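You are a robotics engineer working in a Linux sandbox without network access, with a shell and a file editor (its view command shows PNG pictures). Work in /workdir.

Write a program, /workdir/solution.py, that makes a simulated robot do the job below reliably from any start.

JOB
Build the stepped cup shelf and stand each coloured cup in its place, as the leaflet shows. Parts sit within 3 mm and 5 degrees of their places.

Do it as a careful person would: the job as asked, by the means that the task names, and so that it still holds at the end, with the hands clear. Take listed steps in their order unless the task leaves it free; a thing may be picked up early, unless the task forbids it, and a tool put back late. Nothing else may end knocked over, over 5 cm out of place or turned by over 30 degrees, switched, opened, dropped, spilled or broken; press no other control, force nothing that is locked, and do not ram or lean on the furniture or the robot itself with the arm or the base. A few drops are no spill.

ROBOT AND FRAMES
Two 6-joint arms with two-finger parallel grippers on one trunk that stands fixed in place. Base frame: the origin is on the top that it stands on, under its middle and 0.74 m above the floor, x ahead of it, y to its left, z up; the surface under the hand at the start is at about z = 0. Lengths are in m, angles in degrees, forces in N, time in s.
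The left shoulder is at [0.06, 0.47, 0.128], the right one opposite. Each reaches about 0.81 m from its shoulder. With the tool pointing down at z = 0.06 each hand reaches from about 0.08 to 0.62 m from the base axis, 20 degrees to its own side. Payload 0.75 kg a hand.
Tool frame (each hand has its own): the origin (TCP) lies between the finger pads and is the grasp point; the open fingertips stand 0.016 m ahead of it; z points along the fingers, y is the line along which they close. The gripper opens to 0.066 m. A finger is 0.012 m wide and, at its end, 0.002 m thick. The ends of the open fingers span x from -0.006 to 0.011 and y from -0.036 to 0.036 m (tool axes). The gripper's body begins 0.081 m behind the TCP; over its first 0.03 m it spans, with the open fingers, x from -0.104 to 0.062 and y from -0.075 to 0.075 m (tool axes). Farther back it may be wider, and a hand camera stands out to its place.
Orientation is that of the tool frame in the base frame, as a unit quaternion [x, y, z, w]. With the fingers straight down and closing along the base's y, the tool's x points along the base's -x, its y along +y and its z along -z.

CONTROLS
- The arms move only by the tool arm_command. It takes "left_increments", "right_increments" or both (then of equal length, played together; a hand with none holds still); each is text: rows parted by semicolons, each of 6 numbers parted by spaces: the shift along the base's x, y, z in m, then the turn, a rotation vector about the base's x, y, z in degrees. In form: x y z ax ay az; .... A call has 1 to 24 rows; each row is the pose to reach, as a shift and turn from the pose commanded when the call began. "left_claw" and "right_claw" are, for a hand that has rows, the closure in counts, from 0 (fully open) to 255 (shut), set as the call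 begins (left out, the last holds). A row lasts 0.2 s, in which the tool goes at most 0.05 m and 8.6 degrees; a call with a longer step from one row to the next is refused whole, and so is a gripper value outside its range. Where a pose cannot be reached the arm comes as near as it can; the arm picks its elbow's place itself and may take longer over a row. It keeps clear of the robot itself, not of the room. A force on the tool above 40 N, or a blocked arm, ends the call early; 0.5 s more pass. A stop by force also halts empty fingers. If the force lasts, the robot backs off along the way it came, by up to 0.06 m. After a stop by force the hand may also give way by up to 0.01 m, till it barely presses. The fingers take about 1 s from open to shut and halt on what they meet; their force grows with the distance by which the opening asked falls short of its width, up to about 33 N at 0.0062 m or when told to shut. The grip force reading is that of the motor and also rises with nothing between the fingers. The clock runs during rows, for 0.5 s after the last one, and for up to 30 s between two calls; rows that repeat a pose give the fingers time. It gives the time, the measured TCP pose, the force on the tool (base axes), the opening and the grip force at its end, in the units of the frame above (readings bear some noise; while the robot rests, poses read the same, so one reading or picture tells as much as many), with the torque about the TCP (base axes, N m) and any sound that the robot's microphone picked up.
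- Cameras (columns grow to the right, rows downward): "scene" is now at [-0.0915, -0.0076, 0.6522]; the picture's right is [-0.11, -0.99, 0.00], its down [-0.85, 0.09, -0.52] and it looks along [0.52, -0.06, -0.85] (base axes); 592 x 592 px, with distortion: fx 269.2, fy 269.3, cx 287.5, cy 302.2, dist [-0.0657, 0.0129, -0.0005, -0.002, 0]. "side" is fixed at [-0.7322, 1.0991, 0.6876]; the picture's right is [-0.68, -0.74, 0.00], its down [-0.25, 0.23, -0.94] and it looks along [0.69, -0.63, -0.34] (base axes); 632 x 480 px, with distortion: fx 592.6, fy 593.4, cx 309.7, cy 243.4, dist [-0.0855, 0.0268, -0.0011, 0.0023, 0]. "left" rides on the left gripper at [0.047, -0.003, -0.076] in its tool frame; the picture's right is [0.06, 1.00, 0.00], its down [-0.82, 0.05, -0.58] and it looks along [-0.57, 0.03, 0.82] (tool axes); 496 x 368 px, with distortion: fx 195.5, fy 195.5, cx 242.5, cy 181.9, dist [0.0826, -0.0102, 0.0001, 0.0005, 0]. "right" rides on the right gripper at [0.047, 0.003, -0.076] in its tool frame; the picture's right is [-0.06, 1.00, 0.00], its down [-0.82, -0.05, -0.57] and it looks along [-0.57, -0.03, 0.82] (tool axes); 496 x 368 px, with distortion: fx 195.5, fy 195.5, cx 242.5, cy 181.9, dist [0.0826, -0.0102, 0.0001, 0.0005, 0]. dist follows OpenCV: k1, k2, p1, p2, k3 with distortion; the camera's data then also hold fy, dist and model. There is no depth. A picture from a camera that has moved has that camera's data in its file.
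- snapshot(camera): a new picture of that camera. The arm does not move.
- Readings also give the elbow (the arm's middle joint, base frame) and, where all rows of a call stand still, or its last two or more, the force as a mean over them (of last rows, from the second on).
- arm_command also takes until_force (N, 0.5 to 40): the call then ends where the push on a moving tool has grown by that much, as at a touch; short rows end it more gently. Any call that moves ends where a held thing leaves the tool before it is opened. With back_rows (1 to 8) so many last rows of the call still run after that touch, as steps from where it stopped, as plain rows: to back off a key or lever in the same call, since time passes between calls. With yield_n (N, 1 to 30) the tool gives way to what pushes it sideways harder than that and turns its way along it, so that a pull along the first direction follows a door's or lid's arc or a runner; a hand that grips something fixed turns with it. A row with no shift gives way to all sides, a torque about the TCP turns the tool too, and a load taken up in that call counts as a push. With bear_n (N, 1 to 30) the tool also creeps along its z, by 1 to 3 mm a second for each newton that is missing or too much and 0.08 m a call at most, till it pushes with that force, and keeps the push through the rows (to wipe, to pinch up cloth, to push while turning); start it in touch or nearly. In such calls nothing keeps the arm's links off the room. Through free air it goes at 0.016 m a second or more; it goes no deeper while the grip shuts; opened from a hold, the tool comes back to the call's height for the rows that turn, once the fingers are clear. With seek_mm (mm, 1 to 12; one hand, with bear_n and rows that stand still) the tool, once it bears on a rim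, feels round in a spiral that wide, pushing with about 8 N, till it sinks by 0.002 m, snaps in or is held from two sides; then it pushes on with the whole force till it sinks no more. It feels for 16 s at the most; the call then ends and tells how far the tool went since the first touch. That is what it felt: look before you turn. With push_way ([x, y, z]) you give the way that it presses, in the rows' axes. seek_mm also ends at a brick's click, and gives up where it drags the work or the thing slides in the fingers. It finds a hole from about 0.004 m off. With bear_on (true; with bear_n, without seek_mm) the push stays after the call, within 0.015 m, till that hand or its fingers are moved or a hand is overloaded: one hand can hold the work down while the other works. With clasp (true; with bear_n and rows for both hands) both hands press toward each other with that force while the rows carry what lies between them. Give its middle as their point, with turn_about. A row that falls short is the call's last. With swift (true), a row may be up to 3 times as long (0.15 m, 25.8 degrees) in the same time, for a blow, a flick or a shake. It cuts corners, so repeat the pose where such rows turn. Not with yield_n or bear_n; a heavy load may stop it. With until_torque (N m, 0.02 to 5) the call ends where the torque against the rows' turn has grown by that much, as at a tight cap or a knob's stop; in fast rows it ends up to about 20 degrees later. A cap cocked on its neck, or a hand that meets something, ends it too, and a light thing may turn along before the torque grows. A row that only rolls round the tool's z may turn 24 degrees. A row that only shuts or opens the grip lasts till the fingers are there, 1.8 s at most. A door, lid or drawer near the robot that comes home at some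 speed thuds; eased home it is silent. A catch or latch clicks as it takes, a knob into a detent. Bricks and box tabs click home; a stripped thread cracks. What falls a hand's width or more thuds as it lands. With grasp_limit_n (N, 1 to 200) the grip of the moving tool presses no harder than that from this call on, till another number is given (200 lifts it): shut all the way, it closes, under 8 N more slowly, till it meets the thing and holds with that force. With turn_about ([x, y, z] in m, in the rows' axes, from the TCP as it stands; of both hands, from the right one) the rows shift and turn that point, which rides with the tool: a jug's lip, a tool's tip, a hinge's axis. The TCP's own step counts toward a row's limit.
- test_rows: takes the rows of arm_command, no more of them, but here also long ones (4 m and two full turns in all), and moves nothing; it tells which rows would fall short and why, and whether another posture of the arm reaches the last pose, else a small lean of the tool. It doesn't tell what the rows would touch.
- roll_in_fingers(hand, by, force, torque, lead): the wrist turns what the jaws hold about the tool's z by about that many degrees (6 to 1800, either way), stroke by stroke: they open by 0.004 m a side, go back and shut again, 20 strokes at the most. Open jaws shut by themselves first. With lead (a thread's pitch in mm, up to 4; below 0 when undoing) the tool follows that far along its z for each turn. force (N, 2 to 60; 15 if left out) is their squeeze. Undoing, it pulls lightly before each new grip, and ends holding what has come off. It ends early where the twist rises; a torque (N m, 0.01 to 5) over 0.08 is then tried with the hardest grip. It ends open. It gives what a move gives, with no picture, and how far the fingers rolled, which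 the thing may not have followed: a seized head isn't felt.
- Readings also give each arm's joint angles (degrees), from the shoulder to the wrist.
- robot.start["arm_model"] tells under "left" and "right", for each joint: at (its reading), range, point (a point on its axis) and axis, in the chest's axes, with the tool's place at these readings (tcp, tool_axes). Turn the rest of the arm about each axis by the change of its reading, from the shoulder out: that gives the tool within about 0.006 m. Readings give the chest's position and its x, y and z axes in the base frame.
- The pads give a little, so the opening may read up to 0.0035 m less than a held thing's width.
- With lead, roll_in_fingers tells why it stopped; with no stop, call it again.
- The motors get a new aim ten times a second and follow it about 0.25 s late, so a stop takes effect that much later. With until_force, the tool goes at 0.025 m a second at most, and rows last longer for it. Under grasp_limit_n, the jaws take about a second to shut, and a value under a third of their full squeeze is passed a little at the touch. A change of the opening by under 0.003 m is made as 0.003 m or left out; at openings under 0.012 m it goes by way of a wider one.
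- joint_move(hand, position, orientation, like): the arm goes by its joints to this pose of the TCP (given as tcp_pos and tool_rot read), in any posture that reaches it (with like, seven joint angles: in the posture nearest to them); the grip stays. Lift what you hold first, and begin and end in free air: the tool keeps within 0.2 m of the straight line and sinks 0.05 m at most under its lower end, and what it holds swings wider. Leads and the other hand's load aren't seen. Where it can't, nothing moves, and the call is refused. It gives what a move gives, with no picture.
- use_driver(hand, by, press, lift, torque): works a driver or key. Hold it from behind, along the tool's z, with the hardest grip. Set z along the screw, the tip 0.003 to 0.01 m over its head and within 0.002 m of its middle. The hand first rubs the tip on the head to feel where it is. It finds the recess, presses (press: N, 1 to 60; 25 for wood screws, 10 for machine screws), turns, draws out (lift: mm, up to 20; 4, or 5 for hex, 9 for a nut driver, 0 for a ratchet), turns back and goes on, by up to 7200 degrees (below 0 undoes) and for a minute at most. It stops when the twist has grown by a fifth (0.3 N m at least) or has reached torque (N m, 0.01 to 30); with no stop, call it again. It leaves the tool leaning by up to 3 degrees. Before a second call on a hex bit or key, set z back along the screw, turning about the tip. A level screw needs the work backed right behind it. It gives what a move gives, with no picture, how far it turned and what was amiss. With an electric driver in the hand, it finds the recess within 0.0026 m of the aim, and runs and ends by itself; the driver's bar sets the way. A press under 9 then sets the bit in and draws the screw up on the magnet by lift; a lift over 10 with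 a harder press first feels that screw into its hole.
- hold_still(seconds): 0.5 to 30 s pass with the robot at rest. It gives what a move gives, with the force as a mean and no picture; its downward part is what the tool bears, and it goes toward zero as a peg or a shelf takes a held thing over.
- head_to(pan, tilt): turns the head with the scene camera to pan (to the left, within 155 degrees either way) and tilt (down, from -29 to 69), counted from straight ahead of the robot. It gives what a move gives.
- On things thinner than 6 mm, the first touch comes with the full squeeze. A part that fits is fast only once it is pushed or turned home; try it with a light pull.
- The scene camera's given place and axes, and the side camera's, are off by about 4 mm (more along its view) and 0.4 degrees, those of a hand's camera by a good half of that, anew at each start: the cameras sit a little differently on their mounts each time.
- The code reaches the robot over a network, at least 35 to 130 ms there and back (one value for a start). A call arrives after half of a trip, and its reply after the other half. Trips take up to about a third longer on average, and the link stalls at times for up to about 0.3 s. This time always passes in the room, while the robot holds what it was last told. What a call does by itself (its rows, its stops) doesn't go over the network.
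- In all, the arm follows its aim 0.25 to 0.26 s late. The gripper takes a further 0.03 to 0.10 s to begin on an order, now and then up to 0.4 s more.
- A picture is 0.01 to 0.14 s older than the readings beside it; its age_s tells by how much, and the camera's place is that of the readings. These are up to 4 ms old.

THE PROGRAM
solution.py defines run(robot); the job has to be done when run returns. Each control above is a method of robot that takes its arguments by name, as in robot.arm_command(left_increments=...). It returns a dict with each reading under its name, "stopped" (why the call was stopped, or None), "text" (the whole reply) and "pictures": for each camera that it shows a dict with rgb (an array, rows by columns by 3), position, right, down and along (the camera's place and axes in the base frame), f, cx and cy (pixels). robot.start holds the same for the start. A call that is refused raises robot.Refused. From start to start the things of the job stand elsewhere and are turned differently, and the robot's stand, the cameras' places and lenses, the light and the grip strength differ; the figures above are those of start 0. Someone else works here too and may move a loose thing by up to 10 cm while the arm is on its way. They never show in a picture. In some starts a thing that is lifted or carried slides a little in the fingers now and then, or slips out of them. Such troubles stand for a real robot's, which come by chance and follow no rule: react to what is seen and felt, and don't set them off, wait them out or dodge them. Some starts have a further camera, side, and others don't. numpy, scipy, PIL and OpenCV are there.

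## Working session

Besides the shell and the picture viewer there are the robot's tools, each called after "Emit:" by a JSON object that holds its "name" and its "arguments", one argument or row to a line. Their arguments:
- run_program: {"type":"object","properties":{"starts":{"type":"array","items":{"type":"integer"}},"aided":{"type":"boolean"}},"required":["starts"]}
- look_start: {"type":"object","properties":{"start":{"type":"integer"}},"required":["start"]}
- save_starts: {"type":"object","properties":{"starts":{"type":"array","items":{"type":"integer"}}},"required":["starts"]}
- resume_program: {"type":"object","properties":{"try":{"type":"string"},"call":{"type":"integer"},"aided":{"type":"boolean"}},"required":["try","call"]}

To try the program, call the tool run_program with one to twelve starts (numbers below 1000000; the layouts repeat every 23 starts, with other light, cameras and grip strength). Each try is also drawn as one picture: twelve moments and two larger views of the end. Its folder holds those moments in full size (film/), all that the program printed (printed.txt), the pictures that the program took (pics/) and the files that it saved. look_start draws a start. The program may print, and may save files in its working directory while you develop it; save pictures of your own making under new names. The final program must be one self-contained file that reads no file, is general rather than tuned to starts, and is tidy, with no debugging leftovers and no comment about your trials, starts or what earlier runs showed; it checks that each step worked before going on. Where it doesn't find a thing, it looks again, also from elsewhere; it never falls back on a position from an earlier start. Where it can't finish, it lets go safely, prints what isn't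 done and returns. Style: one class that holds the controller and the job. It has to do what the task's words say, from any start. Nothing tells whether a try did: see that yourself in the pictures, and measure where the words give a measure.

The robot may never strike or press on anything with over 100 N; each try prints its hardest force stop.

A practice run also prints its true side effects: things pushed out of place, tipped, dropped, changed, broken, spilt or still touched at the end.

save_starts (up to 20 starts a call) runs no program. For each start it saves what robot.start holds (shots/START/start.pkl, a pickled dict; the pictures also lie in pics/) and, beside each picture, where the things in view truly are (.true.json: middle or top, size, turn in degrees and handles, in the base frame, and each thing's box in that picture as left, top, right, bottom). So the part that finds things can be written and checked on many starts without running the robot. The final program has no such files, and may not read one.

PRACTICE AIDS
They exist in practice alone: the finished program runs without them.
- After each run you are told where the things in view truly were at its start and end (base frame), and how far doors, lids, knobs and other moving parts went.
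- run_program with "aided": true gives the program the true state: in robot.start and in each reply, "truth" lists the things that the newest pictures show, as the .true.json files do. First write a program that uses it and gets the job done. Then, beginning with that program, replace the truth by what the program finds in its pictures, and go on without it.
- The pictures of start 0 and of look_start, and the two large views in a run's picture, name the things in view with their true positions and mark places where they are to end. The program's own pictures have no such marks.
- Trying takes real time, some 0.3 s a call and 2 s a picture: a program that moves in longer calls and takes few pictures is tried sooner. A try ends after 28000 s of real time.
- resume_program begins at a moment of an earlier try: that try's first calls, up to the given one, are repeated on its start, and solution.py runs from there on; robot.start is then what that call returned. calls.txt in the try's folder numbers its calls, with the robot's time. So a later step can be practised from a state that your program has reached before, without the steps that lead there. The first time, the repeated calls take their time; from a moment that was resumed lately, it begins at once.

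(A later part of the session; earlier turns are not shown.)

Emit:
{"name": "run_program", "arguments": {
  "starts": [100,101,102,103,104,105,106,107,108,109,110,111]
}}

```text
start 100: the program ran to its end; ended at 1350 s after 722 calls; force stops 0; side effects: none; picture: runs/028_start100/film.png
truly, at the start (base frame, m): shelf plinth middle [0.278, -0.006, 0.012], turned -178.0 degrees; shelf upright middle [0.37, 0.345, 0.044], turned -106.0 degrees; shelf upright middle [0.356, 0.296, 0.044], turned -106.0 degrees; shelf upright middle [0.343, 0.248, 0.044], turned -106.0 degrees; glazed cup middle [0.624, 0.261, 0.015], turned -62.0 degrees; glazed cup middle [0.047, 0.313, 0.015], turned -27.0 degrees; long shelf board middle [0.297, -0.13, 0.006], turned 0.0 degrees; shelf upright middle [0.329, 0.2, 0.044], turned -106.0 degrees; shelf upright middle [0.455, 0.32, 0.044], turned -106.0 degrees; shelf upright middle [0.441, 0.272, 0.044], turned -106.0 degrees; glazed cup middle [0.179, 0.109, 0.015], turned 3.0 degrees; glazed cup middle [0.374, 0.421, 0.015], turned -14.0 degrees; medium shelf board middle [0.325, -0.52, 0.013], turned -50.0 degrees; shelf upright middle [0.427, 0.224, 0.044], turned -106.0 degrees; shelf upright middle [0.413, 0.176, 0.044], turned -106.0 degrees; glazed cup middle [0.29, 0.1, 0.015], turned 85.0 degrees
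truly, at the end (base frame, m): shelf plinth middle [0.212, 0.066, 0.012], turned 94.0 degrees; shelf upright middle [0.218, -0.023, 0.188], turned 94.0 degrees; shelf upright middle [0.21, 0.085, 0.12], turned 94.0 degrees; shelf upright middle [0.214, 0.036, 0.052], turned 94.0 degrees; glazed cup middle [0.218, -0.015, 0.039], turned -130.0 degrees; glazed cup middle [0.215, 0.017, 0.243], turned -98.0 degrees; long shelf board middle [0.212, 0.065, 0.086], turned 94.0 degrees; shelf upright middle [0.221, -0.066, 0.052], turned 94.0 degrees; shelf upright middle [0.212, 0.057, 0.188], turned 94.0 degrees; shelf upright middle [0.205, 0.175, 0.12], turned 94.0 degrees; glazed cup middle [0.215, 0.02, 0.107], turned 96.0 degrees; glazed cup middle [0.207, 0.13, 0.107], turned -38.0 degrees; medium shelf board middle [0.212, 0.065, 0.154], turned 94.0 degrees; shelf upright middle [0.219, -0.045, 0.12], turned 94.0 degrees; shelf upright middle [0.203, 0.197, 0.052], turned -86.0 degrees; glazed cup middle [0.207, 0.13, 0.175], turned -145.0 degrees
The shelf is built, with the cups in their places.

start 101: the program ran to its end; ended at 1283 s after 647 calls; force stops 0; side effects: none; picture: runs/028_start101/film.png
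truly, at the start (base frame, m): shelf plinth middle [0.297, -0.039, 0.012], turned -107.0 degrees; shelf upright middle [0.347, 0.315, 0.044], turned -90.0 degrees; shelf upright middle [0.347, 0.265, 0.044], turned -90.0 degrees; shelf upright middle [0.346, 0.215, 0.044], turned -90.0 degrees; glazed cup middle [0.569, 0.311, 0.015], turned -163.0 degrees; glazed cup middle [0.442, 0.085, 0.015], turned -147.0 degrees; long shelf board middle [0.364, -0.39, 0.018], turned -1.0 degrees; shelf upright middle [0.346, 0.165, 0.044], turned -90.0 degrees; shelf upright middle [0.435, 0.314, 0.044], turned -90.0 degrees; shelf upright middle [0.435, 0.264, 0.044], turned -90.0 degrees; glazed cup middle [0.06, 0.274, 0.015], turned 152.0 degrees; glazed cup middle [0.177, 0.29, 0.015], turned 64.0 degrees; medium shelf board middle [0.42, -0.533, 0.016], turned -29.0 degrees; shelf upright middle [0.434, 0.214, 0.044], turned -90.0 degrees; shelf upright middle [0.434, 0.164, 0.044], turned -90.0 degrees; glazed cup middle [0.252, 0.232, 0.015], turned -172.0 degrees
truly, at the end (base frame, m): shelf plinth middle [0.197, 0.028, 0.012], turned -86.0 degrees; shelf upright middle [0.205, -0.082, 0.12], turned 94.0 degrees; shelf upright middle [0.188, 0.137, 0.12], turned 94.0 degrees; shelf upright middle [0.194, 0.058, 0.052], turned 94.0 degrees; glazed cup middle [0.191, 0.109, 0.039], turned 112.0 degrees; glazed cup middle [0.2, -0.023, 0.039], turned -173.0 degrees; long shelf board middle [0.197, 0.028, 0.086], turned -86.0 degrees; shelf upright middle [0.187, 0.16, 0.052], turned 94.0 degrees; shelf upright middle [0.195, 0.035, 0.188], turned 94.0 degrees; shelf upright middle [0.189, 0.115, 0.188], turned 95.0 degrees; glazed cup middle [0.193, 0.072,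 0.107], turned 170.0 degrees; glazed cup middle [0.201, -0.038, 0.107], turned 146.0 degrees; medium shelf board middle [0.196, 0.027, 0.154], turned -86.0 degrees; shelf upright middle [0.198, 0.008, 0.12], turned -86.0 degrees; shelf upright middle [0.207, -0.104, 0.052], turned -86.0 degrees; glazed cup middle [0.201, -0.037, 0.175], turned -134.0 degrees
The shelf is built, with the cups in their places.

start 102: the program ran to its end; ended at 1225 s after 554 calls; force stops 0; side effects: none; picture: runs/028_start102/film.png
truly, at the start (base frame, m): shelf plinth middle [0.348, -0.148, 0.012], turned -88.0 degrees; shelf upright middle [0.337, 0.287, 0.044], turned -91.0 degrees; shelf upright middle [0.337, 0.237, 0.044], turned -91.0 degrees; shelf upright middle [0.336, 0.187, 0.044], turned -91.0 degrees; glazed cup middle [0.579, 0.298, 0.015], turned -179.0 degrees; glazed cup middle [0.189, 0.089, 0.015], turned 101.0 degrees; long shelf board middle [0.355, -0.475, 0.018], turned 0.0 degrees; shelf upright middle [0.336, 0.137, 0.044], turned -91.0 degrees; shelf upright middle [0.425, 0.286, 0.044], turned -91.0 degrees; shelf upright middle [0.425, 0.236, 0.044], turned -91.0 degrees; glazed cup middle [0.145, -0.157, 0.015], turned -55.0 degrees; glazed cup middle [0.23, -0.134, 0.015], turned -120.0 degrees; medium shelf board middle [0.262, -0.65, 0.006], turned 125.0 degrees; shelf upright middle [0.424, 0.186, 0.044], turned -91.0 degrees; shelf upright middle [0.424, 0.136, 0.044], turned -91.0 degrees; glazed cup middle [0.461, -0.072, 0.015], turned 23.0 degrees
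truly, at the end (base frame, m): shelf plinth middle [0.203, 0.026, 0.012], turned -90.0 degrees; shelf upright middle [0.203, -0.085, 0.12], turned 90.0 degrees; shelf upright middle [0.202, 0.135, 0.12], turned -90.0 degrees; shelf upright middle [0.203, 0.056, 0.052], turned 90.0 degrees; glazed cup middle [0.203, 0.107, 0.039], turned 136.0 degrees; glazed cup middle [0.204, -0.025, 0.039], turned 12.0 degrees; long shelf board middle [0.203, 0.025, 0.086], turned -90.0 degrees; shelf upright middle [0.202, 0.157, 0.052], turned 90.0 degrees; shelf upright middle [0.202, 0.033, 0.188], turned 90.0 degrees; shelf upright middle [0.202, 0.113, 0.188], turned 90.0 degrees; glazed cup middle [0.203, 0.07, 0.107], turned 20.0 degrees; glazed cup middle [0.202, -0.04, 0.107], turned -137.0 degrees; medium shelf board middle [0.202, 0.025, 0.154], turned -90.0 degrees; shelf upright middle [0.203, 0.005, 0.12], turned -90.0 degrees; shelf upright middle [0.204, -0.106, 0.052], turned -90.0 degrees; glazed cup middle [0.203, -0.041, 0.175], turned 52.0 degrees
The shelf is built, with the cups in their places.

start 103: the program ran to its end; ended at 1202 s after 540 calls; force stops 0; side effects: none; picture: runs/028_start103/film.png
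truly, at the start (base frame, m): shelf plinth middle [0.169, -0.058, 0.012], turned 92.0 degrees; shelf upright middle [0.326, 0.28, 0.044], turned -94.0 degrees; shelf upright middle [0.323, 0.231, 0.044], turned -94.0 degrees; shelf upright middle [0.319, 0.181, 0.044], turned -94.0 degrees; glazed cup middle [0.39, 0.452, 0.015], turned -125.0 degrees; glazed cup middle [0.036, 0.087, 0.015], turned 152.0 degrees; long shelf board middle [0.378, -0.38, 0.018], turned 4.0 degrees; shelf upright middle [0.315, 0.131, 0.044], turned -94.0 degrees; shelf upright middle [0.414, 0.274, 0.044], turned -94.0 degrees; shelf upright middle [0.41, 0.224, 0.044], turned -94.0 degrees; glazed cup middle [0.194, 0.232, 0.015], turned 79.0 degrees; glazed cup middle [0.226, 0.151, 0.015], turned -93.0 degrees; medium shelf board middle [0.414, -0.197, 0.014], turned 77.0 degrees; shelf upright middle [0.407, 0.174, 0.044], turned -94.0 degrees; shelf upright middle [0.403, 0.124, 0.044], turned -94.0 degrees; glazed cup middle [0.292, 0.387, 0.015], turned 174.0 degrees
truly, at the end (base frame, m): shelf plinth middle [0.175, 0.054, 0.012], turned 90.0 degrees; shelf upright middle [0.174, 0.164, 0.12], turned -90.0 degrees; shelf upright middle [0.175, 0.186, 0.052], turned -90.0 degrees; shelf upright middle [0.175, 0.024, 0.052], turned -90.0 degrees; glazed cup middle [0.176, -0.026, 0.039], turned 145.0 degrees; glazed cup middle [0.176, 0.005, 0.243], turned 158.0 degrees; long shelf board middle [0.175, 0.054, 0.086], turned 90.0 degrees; shelf upright middle [0.176, -0.078, 0.052], turned -90.0 degrees; shelf upright middle [0.175, 0.045, 0.188], turned 90.0 degrees; shelf upright middle [0.176, -0.035, 0.188], turned 90.0 degrees; glazed cup middle [0.176, 0.008,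 0.107], turned 18.0 degrees; glazed cup middle [0.175, 0.118, 0.107], turned 39.0 degrees; medium shelf board middle [0.175, 0.053, 0.154], turned 90.0 degrees; shelf upright middle [0.175, 0.074, 0.12], turned -90.0 degrees; shelf upright middle [0.176, -0.056, 0.12], turned -90.0 degrees; glazed cup middle [0.175, 0.118, 0.175], turned 128.0 degrees
The shelf is built, with the cups in their places.

start 104: the program ran to its end; ended at 1044 s after 559 calls; force stops 0; side effects: none; picture: runs/028_start104/film.png
truly, at the start (base frame, m): shelf plinth middle [0.187, -0.196, 0.012], turned 87.0 degrees; shelf upright middle [0.432, 0.226, 0.044], turned -88.0 degrees; shelf upright middle [0.434, 0.176, 0.044], turned -88.0 degrees; shelf upright middle [0.436, 0.126, 0.044], turned -88.0 degrees; glazed cup middle [0.382, -0.184, 0.015], turned 115.0 degrees; glazed cup middle [0.311, 0.348, 0.015], turned -97.0 degrees; long shelf board middle [0.335, -0.431, 0.018], turned -3.0 degrees; shelf upright middle [0.438, 0.076, 0.044], turned -88.0 degrees; shelf upright middle [0.52, 0.229, 0.044], turned -88.0 degrees; shelf upright middle [0.522, 0.179, 0.044], turned -88.0 degrees; glazed cup middle [0.159, 0.151, 0.015], turned -4.0 degrees; glazed cup middle [0.344, 0.002, 0.015], turned 158.0 degrees; medium shelf board middle [0.217, -0.615, 0.006], turned -4.0 degrees; shelf upright middle [0.524, 0.129, 0.044], turned -88.0 degrees; shelf upright middle [0.525, 0.079, 0.044], turned -88.0 degrees; glazed cup middle [0.264, 0.194, 0.015], turned 21.0 degrees
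truly, at the end (base frame, m): shelf plinth middle [0.159, 0.047, 0.012], turned 90.0 degrees; shelf upright middle [0.16, -0.063, 0.12], turned -90.0 degrees; shelf upright middle [0.158, 0.179, 0.052], turned -90.0 degrees; shelf upright middle [0.159, 0.017, 0.052], turned 90.0 degrees; glazed cup middle [0.159, -0.034, 0.039], turned 74.0 degrees; glazed cup middle [0.159, -0.001, 0.243], turned 98.0 degrees; long shelf board middle [0.159, 0.047, 0.086], turned 90.0 degrees; shelf upright middle [0.159, -0.085, 0.052], turned -90.0 degrees; shelf upright middle [0.159, 0.039, 0.188], turned -90.0 degrees; shelf upright middle [0.159, 0.157, 0.12], turned -90.0 degrees; glazed cup middle [0.159, 0.001, 0.107], turned -94.0 degrees; glazed cup middle [0.159, 0.112, 0.107], turned -110.0 degrees; medium shelf board middle [0.159, 0.046, 0.154], turned 90.0 degrees; shelf upright middle [0.159, 0.067, 0.12], turned -90.0 degrees; shelf upright middle [0.16, -0.042, 0.188], turned -90.0 degrees; glazed cup middle [0.159, 0.112, 0.175], turned 7.0 degrees
The shelf is built, with the cups in their places.

start 105: the program ran to its end; ended at 1204 s after 658 calls; force stops 0; side effects: none; picture: runs/028_start105/film.png
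truly, at the start (base frame, m): shelf plinth middle [0.236, -0.097, 0.012], turned -2.0 degrees; shelf upright middle [0.336, 0.411, 0.044], turned -111.0 degrees; shelf upright middle [0.318, 0.364, 0.044], turned -111.0 degrees; shelf upright middle [0.3, 0.317, 0.044], turned -111.0 degrees; glazed cup middle [0.512, 0.298, 0.015], turned -130.0 degrees; glazed cup middle [0.038, 0.086, 0.015], turned 178.0 degrees; long shelf board middle [0.338, -0.31, 0.018], turned 1.0 degrees; shelf upright middle [0.282, 0.271, 0.044], turned -111.0 degrees; shelf upright middle [0.418, 0.379, 0.044], turned -111.0 degrees; shelf upright middle [0.4, 0.332, 0.044], turned -111.0 degrees; glazed cup middle [0.301, 0.141, 0.015], turned 8.0 degrees; glazed cup middle [0.193, 0.039, 0.015], turned 174.0 degrees; medium shelf board middle [0.452, -0.488, 0.006], turned -102.0 degrees; shelf upright middle [0.382, 0.286, 0.044], turned -111.0 degrees; shelf upright middle [0.364, 0.239, 0.044], turned -111.0 degrees; glazed cup middle [0.043, 0.252, 0.015], turned 179.0 degrees
truly, at the end (base frame, m): shelf plinth middle [0.175, 0.03, 0.012], turned -86.0 degrees; shelf upright middle [0.169, 0.118, 0.188], turned 94.0 degrees; shelf upright middle [0.176, 0.01, 0.12], turned 94.0 degrees; shelf upright middle [0.183, -0.102, 0.052], turned 94.0 degrees; glazed cup middle [0.169, 0.111, 0.039], turned 145.0 degrees; glazed cup middle [0.178, -0.021, 0.039], turned -99.0 degrees; long shelf board middle [0.175, 0.03, 0.086], turned -86.0 degrees; shelf upright middle [0.166, 0.162, 0.052], turned 94.0 degrees; shelf upright middle [0.174, 0.038, 0.188], turned -86.0 degrees; shelf upright middle [0.182, -0.08, 0.12], turned 94.0 degrees; glazed cup middle [0.172, 0.075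, 0.107], turned -18.0 degrees; glazed cup middle [0.179, -0.035, 0.107], turned -121.0 degrees; medium shelf board middle [0.175, 0.03, 0.154], turned -86.0 degrees; shelf upright middle [0.168, 0.14, 0.12], turned 94.0 degrees; shelf upright middle [0.173, 0.06, 0.052], turned 94.0 degrees; glazed cup middle [0.179, -0.035, 0.175], turned -88.0 degrees
The shelf is built, with the cups in their places.

start 106: the program ran to its end; ended at 1194 s after 598 calls; force stops 0; side effects: none; picture: runs/028_start106/film.png
truly, at the start (base frame, m): shelf plinth middle [0.344, 0.023, 0.012], turned -91.0 degrees; shelf upright middle [0.36, 0.374, 0.044], turned -90.0 degrees; shelf upright middle [0.36, 0.324, 0.044], turned -90.0 degrees; shelf upright middle [0.36, 0.274, 0.044], turned -90.0 degrees; glazed cup middle [0.094, 0.293, 0.015], turned -80.0 degrees; glazed cup middle [0.256, 0.221, 0.015], turned -6.0 degrees; long shelf board middle [0.306, -0.223, 0.018], turned -11.0 degrees; shelf upright middle [0.36, 0.224, 0.044], turned -90.0 degrees; shelf upright middle [0.448, 0.373, 0.044], turned -90.0 degrees; shelf upright middle [0.448, 0.323, 0.044], turned -90.0 degrees; glazed cup middle [0.242, 0.464, 0.015], turned 1.0 degrees; glazed cup middle [0.455, 0.074, 0.015], turned -15.0 degrees; medium shelf board middle [0.381, -0.482, 0.006], turned -83.0 degrees; shelf upright middle [0.448, 0.273, 0.044], turned -90.0 degrees; shelf upright middle [0.448, 0.223, 0.044], turned -90.0 degrees; glazed cup middle [0.073, 0.207, 0.015], turned 99.0 degrees
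truly, at the end (base frame, m): shelf plinth middle [0.205, 0.032, 0.012], turned -87.0 degrees; shelf upright middle [0.21, -0.078, 0.12], turned -87.0 degrees; shelf upright middle [0.2, 0.141, 0.12], turned -87.0 degrees; shelf upright middle [0.204, 0.061, 0.052], turned -88.0 degrees; glazed cup middle [0.201, 0.113, 0.039], turned -78.0 degrees; glazed cup middle [0.207, -0.019, 0.039], turned -50.0 degrees; long shelf board middle [0.205, 0.031, 0.086], turned -88.0 degrees; shelf upright middle [0.2, 0.163, 0.052], turned 93.0 degrees; shelf upright middle [0.204, 0.039, 0.188], turned 92.0 degrees; shelf upright middle [0.2, 0.119, 0.188], turned 92.0 degrees; glazed cup middle [0.203, 0.076, 0.107], turned -72.0 degrees; glazed cup middle [0.207, -0.033, 0.107], turned -42.0 degrees; medium shelf board middle [0.205, 0.031, 0.154], turned -87.0 degrees; shelf upright middle [0.206, 0.011, 0.12], turned -87.0 degrees; shelf upright middle [0.211, -0.1, 0.052], turned -88.0 degrees; glazed cup middle [0.207, -0.033, 0.175], turned 29.0 degrees
The shelf is built, with the cups in their places.

start 107: the program ran to its end; ended at 1807 s after 820 calls; force stops 0; side effects: none; picture: runs/028_start107/film.png
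truly, at the start (base frame, m): shelf plinth middle [0.302, 0.041, 0.012], turned 94.0 degrees; shelf upright middle [0.363, 0.438, 0.044], turned -82.0 degrees; shelf upright middle [0.37, 0.389, 0.044], turned -82.0 degrees; shelf upright middle [0.377, 0.339, 0.044], turned -82.0 degrees; glazed cup middle [0.187, 0.292, 0.015], turned -126.0 degrees; glazed cup middle [0.103, 0.303, 0.015], turned 111.0 degrees; long shelf board middle [0.447, -0.272, 0.015], turned -178.0 degrees; shelf upright middle [0.384, 0.29, 0.044], turned -82.0 degrees; shelf upright middle [0.451, 0.45, 0.044], turned -82.0 degrees; shelf upright middle [0.457, 0.401, 0.044], turned -82.0 degrees; glazed cup middle [0.186, -0.041, 0.015], turned -11.0 degrees; glazed cup middle [0.162, 0.031, 0.015], turned -17.0 degrees; medium shelf board middle [0.349, -0.349, 0.018], turned -3.0 degrees; shelf upright middle [0.464, 0.351, 0.044], turned -82.0 degrees; shelf upright middle [0.471, 0.302, 0.044], turned -82.0 degrees; glazed cup middle [0.118, 0.123, 0.015], turned 69.0 degrees
truly, at the end (base frame, m): shelf plinth middle [0.206, 0.052, 0.012], turned 89.0 degrees; shelf upright middle [0.363, 0.439, 0.044], turned -82.0 degrees; shelf upright middle [0.37, 0.389, 0.044], turned -82.0 degrees; shelf upright middle [0.206, 0.025, 0.052], turned 89.0 degrees; glazed cup middle [0.205, -0.029, 0.039], turned -142.0 degrees; glazed cup middle [0.207, 0.105, 0.039], turned 125.0 degrees; long shelf board middle [0.338, 0.062, 0.006], turned -91.0 degrees; shelf upright middle [0.204, -0.08, 0.052], turned 89.0 degrees; shelf upright middle [0.45, 0.45, 0.044], turned -82.0 degrees; shelf upright middle [0.457, 0.401, 0.044], turned -82.0 degrees; glazed cup middle [0.239, -0.178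, 0.015], turned -25.0 degrees; glazed cup middle [0.083, 0.224, 0.015], turned -60.0 degrees; medium shelf board middle [0.207, 0.037, 0.087], turned 89.0 degrees; shelf upright middle [0.463, 0.351, 0.044], turned -82.0 degrees; shelf upright middle [0.209, 0.184, 0.052], turned -91.0 degrees; glazed cup middle [0.081, 0.125, 0.015], turned 69.0 degrees
Cannot go on: the long part is not seen clearly.
Steps not done: 6 (long), 7 (upright), 8 (upright), 9 (upright), 10 (green), 11 (yellow), 12 (medium), 13 (upright), 14 (upright), 15 (red), 16 (short), 17 (white)

start 108: the program ran to its end; ended at 1120 s after 714 calls; force stops 0; side effects: none; picture: runs/028_start108/film.png
truly, at the start (base frame, m): shelf plinth middle [0.22, 0.026, 0.012], turned 103.0 degrees; shelf upright middle [0.419, 0.355, 0.044], turned -84.0 degrees; shelf upright middle [0.425, 0.306, 0.044], turned -84.0 degrees; shelf upright middle [0.43, 0.256, 0.044], turned -84.0 degrees; glazed cup middle [0.45, -0.026, 0.015], turned 44.0 degrees; glazed cup middle [0.305, 0.273, 0.015], turned 155.0 degrees; long shelf board middle [0.257, -0.309, 0.018], turned -5.0 degrees; shelf upright middle [0.436, 0.206, 0.044], turned -84.0 degrees; shelf upright middle [0.507, 0.365, 0.044], turned -84.0 degrees; shelf upright middle [0.512, 0.316, 0.044], turned -84.0 degrees; glazed cup middle [0.204, 0.388, 0.015], turned -66.0 degrees; glazed cup middle [0.35, 0.101, 0.015], turned -13.0 degrees; medium shelf board middle [0.395, -0.544, 0.006], turned 155.0 degrees; shelf upright middle [0.518, 0.266, 0.044], turned -84.0 degrees; shelf upright middle [0.523, 0.216, 0.044], turned -84.0 degrees; glazed cup middle [0.199, 0.271, 0.015], turned -80.0 degrees
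truly, at the end (base frame, m): shelf plinth middle [0.199, 0.045, 0.012], turned 90.0 degrees; shelf upright middle [0.199, 0.065, 0.12], turned -90.0 degrees; shelf upright middle [0.2, 0.177, 0.052], turned -90.0 degrees; shelf upright middle [0.199, 0.015, 0.052], turned -90.0 degrees; glazed cup middle [0.198, -0.037, 0.039], turned 88.0 degrees; glazed cup middle [0.2, 0.097, 0.039], turned 108.0 degrees; long shelf board middle [0.199, 0.045, 0.086], turned 90.0 degrees; shelf upright middle [0.199, -0.087, 0.052], turned -90.0 degrees; shelf upright middle [0.198, 0.037, 0.188], turned -90.0 degrees; shelf upright middle [0.198, -0.043, 0.188], turned -90.0 degrees; glazed cup middle [0.198, 0.0, 0.107], turned -113.0 degrees; glazed cup middle [0.199, 0.109, 0.107], turned -42.0 degrees; medium shelf board middle [0.198, 0.045, 0.154], turned 90.0 degrees; shelf upright middle [0.199, 0.155, 0.12], turned -90.0 degrees; shelf upright middle [0.198, -0.065, 0.12], turned -90.0 degrees; glazed cup middle [0.199, 0.111, 0.175], turned -97.0 degrees
The shelf is built, with the cups in their places.

start 109: the program ran to its end; ended at 1183 s after 607 calls; force stops 0; side effects: none; picture: runs/028_start109/film.png
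truly, at the start (base frame, m): shelf plinth middle [0.292, 0.042, 0.012], turned -86.0 degrees; shelf upright middle [0.411, 0.436, 0.044], turned -94.0 degrees; shelf upright middle [0.408, 0.386, 0.044], turned -94.0 degrees; shelf upright middle [0.405, 0.336, 0.044], turned -94.0 degrees; glazed cup middle [0.158, 0.131, 0.015], turned -165.0 degrees; glazed cup middle [0.371, 0.529, 0.015], turned -140.0 degrees; long shelf board middle [0.366, -0.266, 0.018], turned 12.0 degrees; shelf upright middle [0.402, 0.286, 0.044], turned -94.0 degrees; shelf upright middle [0.499, 0.43, 0.044], turned -94.0 degrees; shelf upright middle [0.496, 0.381, 0.044], turned -94.0 degrees; glazed cup middle [0.197, 0.359, 0.015], turned -169.0 degrees; glazed cup middle [0.304, 0.334, 0.015], turned 31.0 degrees; medium shelf board middle [0.349, -0.412, 0.016], turned -139.0 degrees; shelf upright middle [0.493, 0.331, 0.044], turned -94.0 degrees; shelf upright middle [0.489, 0.281, 0.044], turned -94.0 degrees; glazed cup middle [0.222, 0.283, 0.015], turned 31.0 degrees
truly, at the end (base frame, m): shelf plinth middle [0.214, 0.022, 0.012], turned -102.0 degrees; shelf upright middle [0.232, 0.108, 0.188], turned -102.0 degrees; shelf upright middle [0.236, 0.129, 0.12], turned -102.0 degrees; shelf upright middle [0.22, 0.051, 0.052], turned -102.0 degrees; glazed cup middle [0.23, 0.101, 0.039], turned 140.0 degrees; glazed cup middle [0.224, 0.069, 0.243], turned 133.0 degrees; long shelf board middle [0.214, 0.022, 0.086], turned -102.0 degrees; shelf upright middle [0.24, 0.151, 0.052], turned -101.0 degrees; shelf upright middle [0.215, 0.03, 0.188], turned -102.0 degrees; shelf upright middle [0.192, -0.086, 0.12], turned -102.0 degrees; glazed cup middle [0.223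, 0.065, 0.107], turned 151.0 degrees; glazed cup middle [0.201, -0.042, 0.107], turned 64.0 degrees; medium shelf board middle [0.214, 0.022, 0.154], turned -102.0 degrees; shelf upright middle [0.21, 0.002, 0.12], turned -102.0 degrees; shelf upright middle [0.187, -0.108, 0.052], turned -102.0 degrees; glazed cup middle [0.201, -0.043, 0.175], turned -95.0 degrees
The shelf is built, with the cups in their places.

start 110: the program ran to its end; ended at 1197 s after 588 calls; force stops 0; side effects: none; picture: runs/028_start110/film.png
truly, at the start (base frame, m): shelf plinth middle [0.245, -0.153, 0.012], turned 3.0 degrees; shelf upright middle [0.401, 0.324, 0.044], turned -89.0 degrees; shelf upright middle [0.402, 0.274, 0.044], turned -89.0 degrees; shelf upright middle [0.403, 0.224, 0.044], turned -89.0 degrees; glazed cup middle [0.27, 0.442, 0.015], turned 124.0 degrees; glazed cup middle [0.188, 0.09, 0.015], turned 133.0 degrees; long shelf board middle [0.365, -0.408, 0.018], turned 2.0 degrees; shelf upright middle [0.404, 0.174, 0.044], turned -89.0 degrees; shelf upright middle [0.489, 0.326, 0.044], turned -89.0 degrees; shelf upright middle [0.49, 0.276, 0.044], turned -89.0 degrees; glazed cup middle [0.281, 0.069, 0.015], turned -30.0 degrees; glazed cup middle [0.345, -0.036, 0.015], turned -116.0 degrees; medium shelf board middle [0.314, -0.518, 0.017], turned -6.0 degrees; shelf upright middle [0.491, 0.226, 0.044], turned -89.0 degrees; shelf upright middle [0.491, 0.176, 0.044], turned -89.0 degrees; glazed cup middle [0.446, 0.448, 0.015], turned -45.0 degrees
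truly, at the end (base frame, m): shelf plinth middle [0.192, 0.013, 0.012], turned -88.0 degrees; shelf upright middle [0.197, -0.098, 0.12], turned -88.0 degrees; shelf upright middle [0.198, -0.119, 0.052], turned -88.0 degrees; shelf upright middle [0.191, 0.043, 0.052], turned -88.0 degrees; glazed cup middle [0.188, 0.094, 0.039], turned 44.0 degrees; glazed cup middle [0.195, -0.038, 0.039], turned 124.0 degrees; long shelf board middle [0.192, 0.012, 0.086], turned -88.0 degrees; shelf upright middle [0.187, 0.144, 0.052], turned -88.0 degrees; shelf upright middle [0.192, 0.021, 0.188], turned -88.0 degrees; shelf upright middle [0.189, 0.101, 0.188], turned -87.0 degrees; glazed cup middle [0.191, 0.058, 0.107], turned -74.0 degrees; glazed cup middle [0.195, -0.052, 0.107], turned -129.0 degrees; medium shelf board middle [0.193, 0.013, 0.154], turned -88.0 degrees; shelf upright middle [0.194, -0.007, 0.12], turned -88.0 degrees; shelf upright middle [0.188, 0.122, 0.12], turned -88.0 degrees; glazed cup middle [0.196, -0.051, 0.175], turned -58.0 degrees
The shelf is built, with the cups in their places.

start 111: the program ran to its end; ended at 1296 s after 720 calls; force stops 0; side effects: none; picture: runs/028_start111/film.png
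truly, at the start (base frame, m): shelf plinth middle [0.33, -0.02, 0.012], turned 180.0 degrees; shelf upright middle [0.366, 0.435, 0.044], turned -91.0 degrees; shelf upright middle [0.365, 0.385, 0.044], turned -91.0 degrees; shelf upright middle [0.364, 0.335, 0.044], turned -91.0 degrees; glazed cup middle [0.624, 0.342, 0.015], turned -134.0 degrees; glazed cup middle [0.329, 0.544, 0.015], turned 66.0 degrees; long shelf board middle [0.251, -0.25, 0.018], turned 5.0 degrees; shelf upright middle [0.363, 0.285, 0.044], turned -91.0 degrees; shelf upright middle [0.454, 0.433, 0.044], turned -91.0 degrees; shelf upright middle [0.453, 0.383, 0.044], turned -91.0 degrees; glazed cup middle [0.421, 0.106, 0.015], turned 48.0 degrees; glazed cup middle [0.253, 0.093, 0.015], turned -39.0 degrees; medium shelf board middle [0.51, -0.409, 0.006], turned 180.0 degrees; shelf upright middle [0.452, 0.333, 0.044], turned -91.0 degrees; shelf upright middle [0.451, 0.283, 0.044], turned -91.0 degrees; glazed cup middle [0.216, 0.353, 0.015], turned 180.0 degrees
truly, at the end (base frame, m): shelf plinth middle [0.207, 0.053, 0.012], turned 89.0 degrees; shelf upright middle [0.208, -0.036, 0.188], turned 89.0 degrees; shelf upright middle [0.207, -0.058, 0.12], turned 89.0 degrees; shelf upright middle [0.207, 0.023, 0.052], turned 90.0 degrees; glazed cup middle [0.206, -0.028, 0.039], turned 165.0 degrees; glazed cup middle [0.208, 0.004, 0.243], turned 35.0 degrees; long shelf board middle [0.207, 0.052, 0.086], turned 89.0 degrees; shelf upright middle [0.206, -0.079, 0.052], turned 89.0 degrees; shelf upright middle [0.208, 0.044, 0.188], turned 89.0 degrees; shelf upright middle [0.209, 0.162, 0.12], turned 89.0 degrees; glazed cup middle [0.207, 0.007, 0.107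], turned 18.0 degrees; glazed cup middle [0.208, 0.118, 0.107], turned -39.0 degrees; medium shelf board middle [0.208, 0.052, 0.154], turned 89.0 degrees; shelf upright middle [0.208, 0.072, 0.12], turned 89.0 degrees; shelf upright middle [0.209, 0.185, 0.052], turned 90.0 degrees; glazed cup middle [0.208, 0.117, 0.175], turned 149.0 degrees
The shelf is built, with the cups in their places.
```

```bash
cd /workdir && ls && wc -l src/*.py && ls runs | tail -20
```

```text
base.py
base2.py
cal7.pkl
core.py
crop.py
dev.py
e1.py
ed.py
fing.py
fit.py
geo.py
kin.py
leaf.py
leaf2.py
lg.sh
mk.py
mm.py
mont.py
mot.py
old_experiment.py
pics
rect1.py
rp.py
runs
shots
solution.py
src
src_014
src_015
src_017
src_019
src_025
src_027
src_028
start0
t1.py
t10.py
t11.py
t12.py
t13.py
t14.py
t15.py
t16.py
t17.py
t18.py
t19.py
t2.py
t20.py
t21.py
t22.py
t23.py
t24.py
t25.py
t26.py
t27.py
t28.py
t29.py
t3.py
t30.py
t31.py
t32.py
t33.py
t34.py
t35.py
t36.py
t37.py
t38.py
t39.py
t4.py
t40.py
t41.py
t42.py
t43.py
t44.py
t45.py
t46.py
t47.py
t48.py
t49.py
t5.py
t50.py
t51.py
t52.py
t53.py
t54.py
t55.py
t6.py
t7.py
t8.py
t9.py
tr.py
v
  143 src/a_head.py
   17 src/b_init.py
  226 src/c_vision.py
  178 src/d_survey.py
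  314 src/e_arm.py
  133 src/f_plan.py
  374 src/g_job.py
  185 src/z_dbg.py
    4 src/z_run.py
 1574 total
027_start61
027_start62
027_start63
027_start64
027_start65
027_start66
027_start67
027_start68
028_start100
028_start101
028_start102
028_start103
028_start104
028_start105
028_start106
028_start107
028_start108
028_start109
028_start110
028_start111
```

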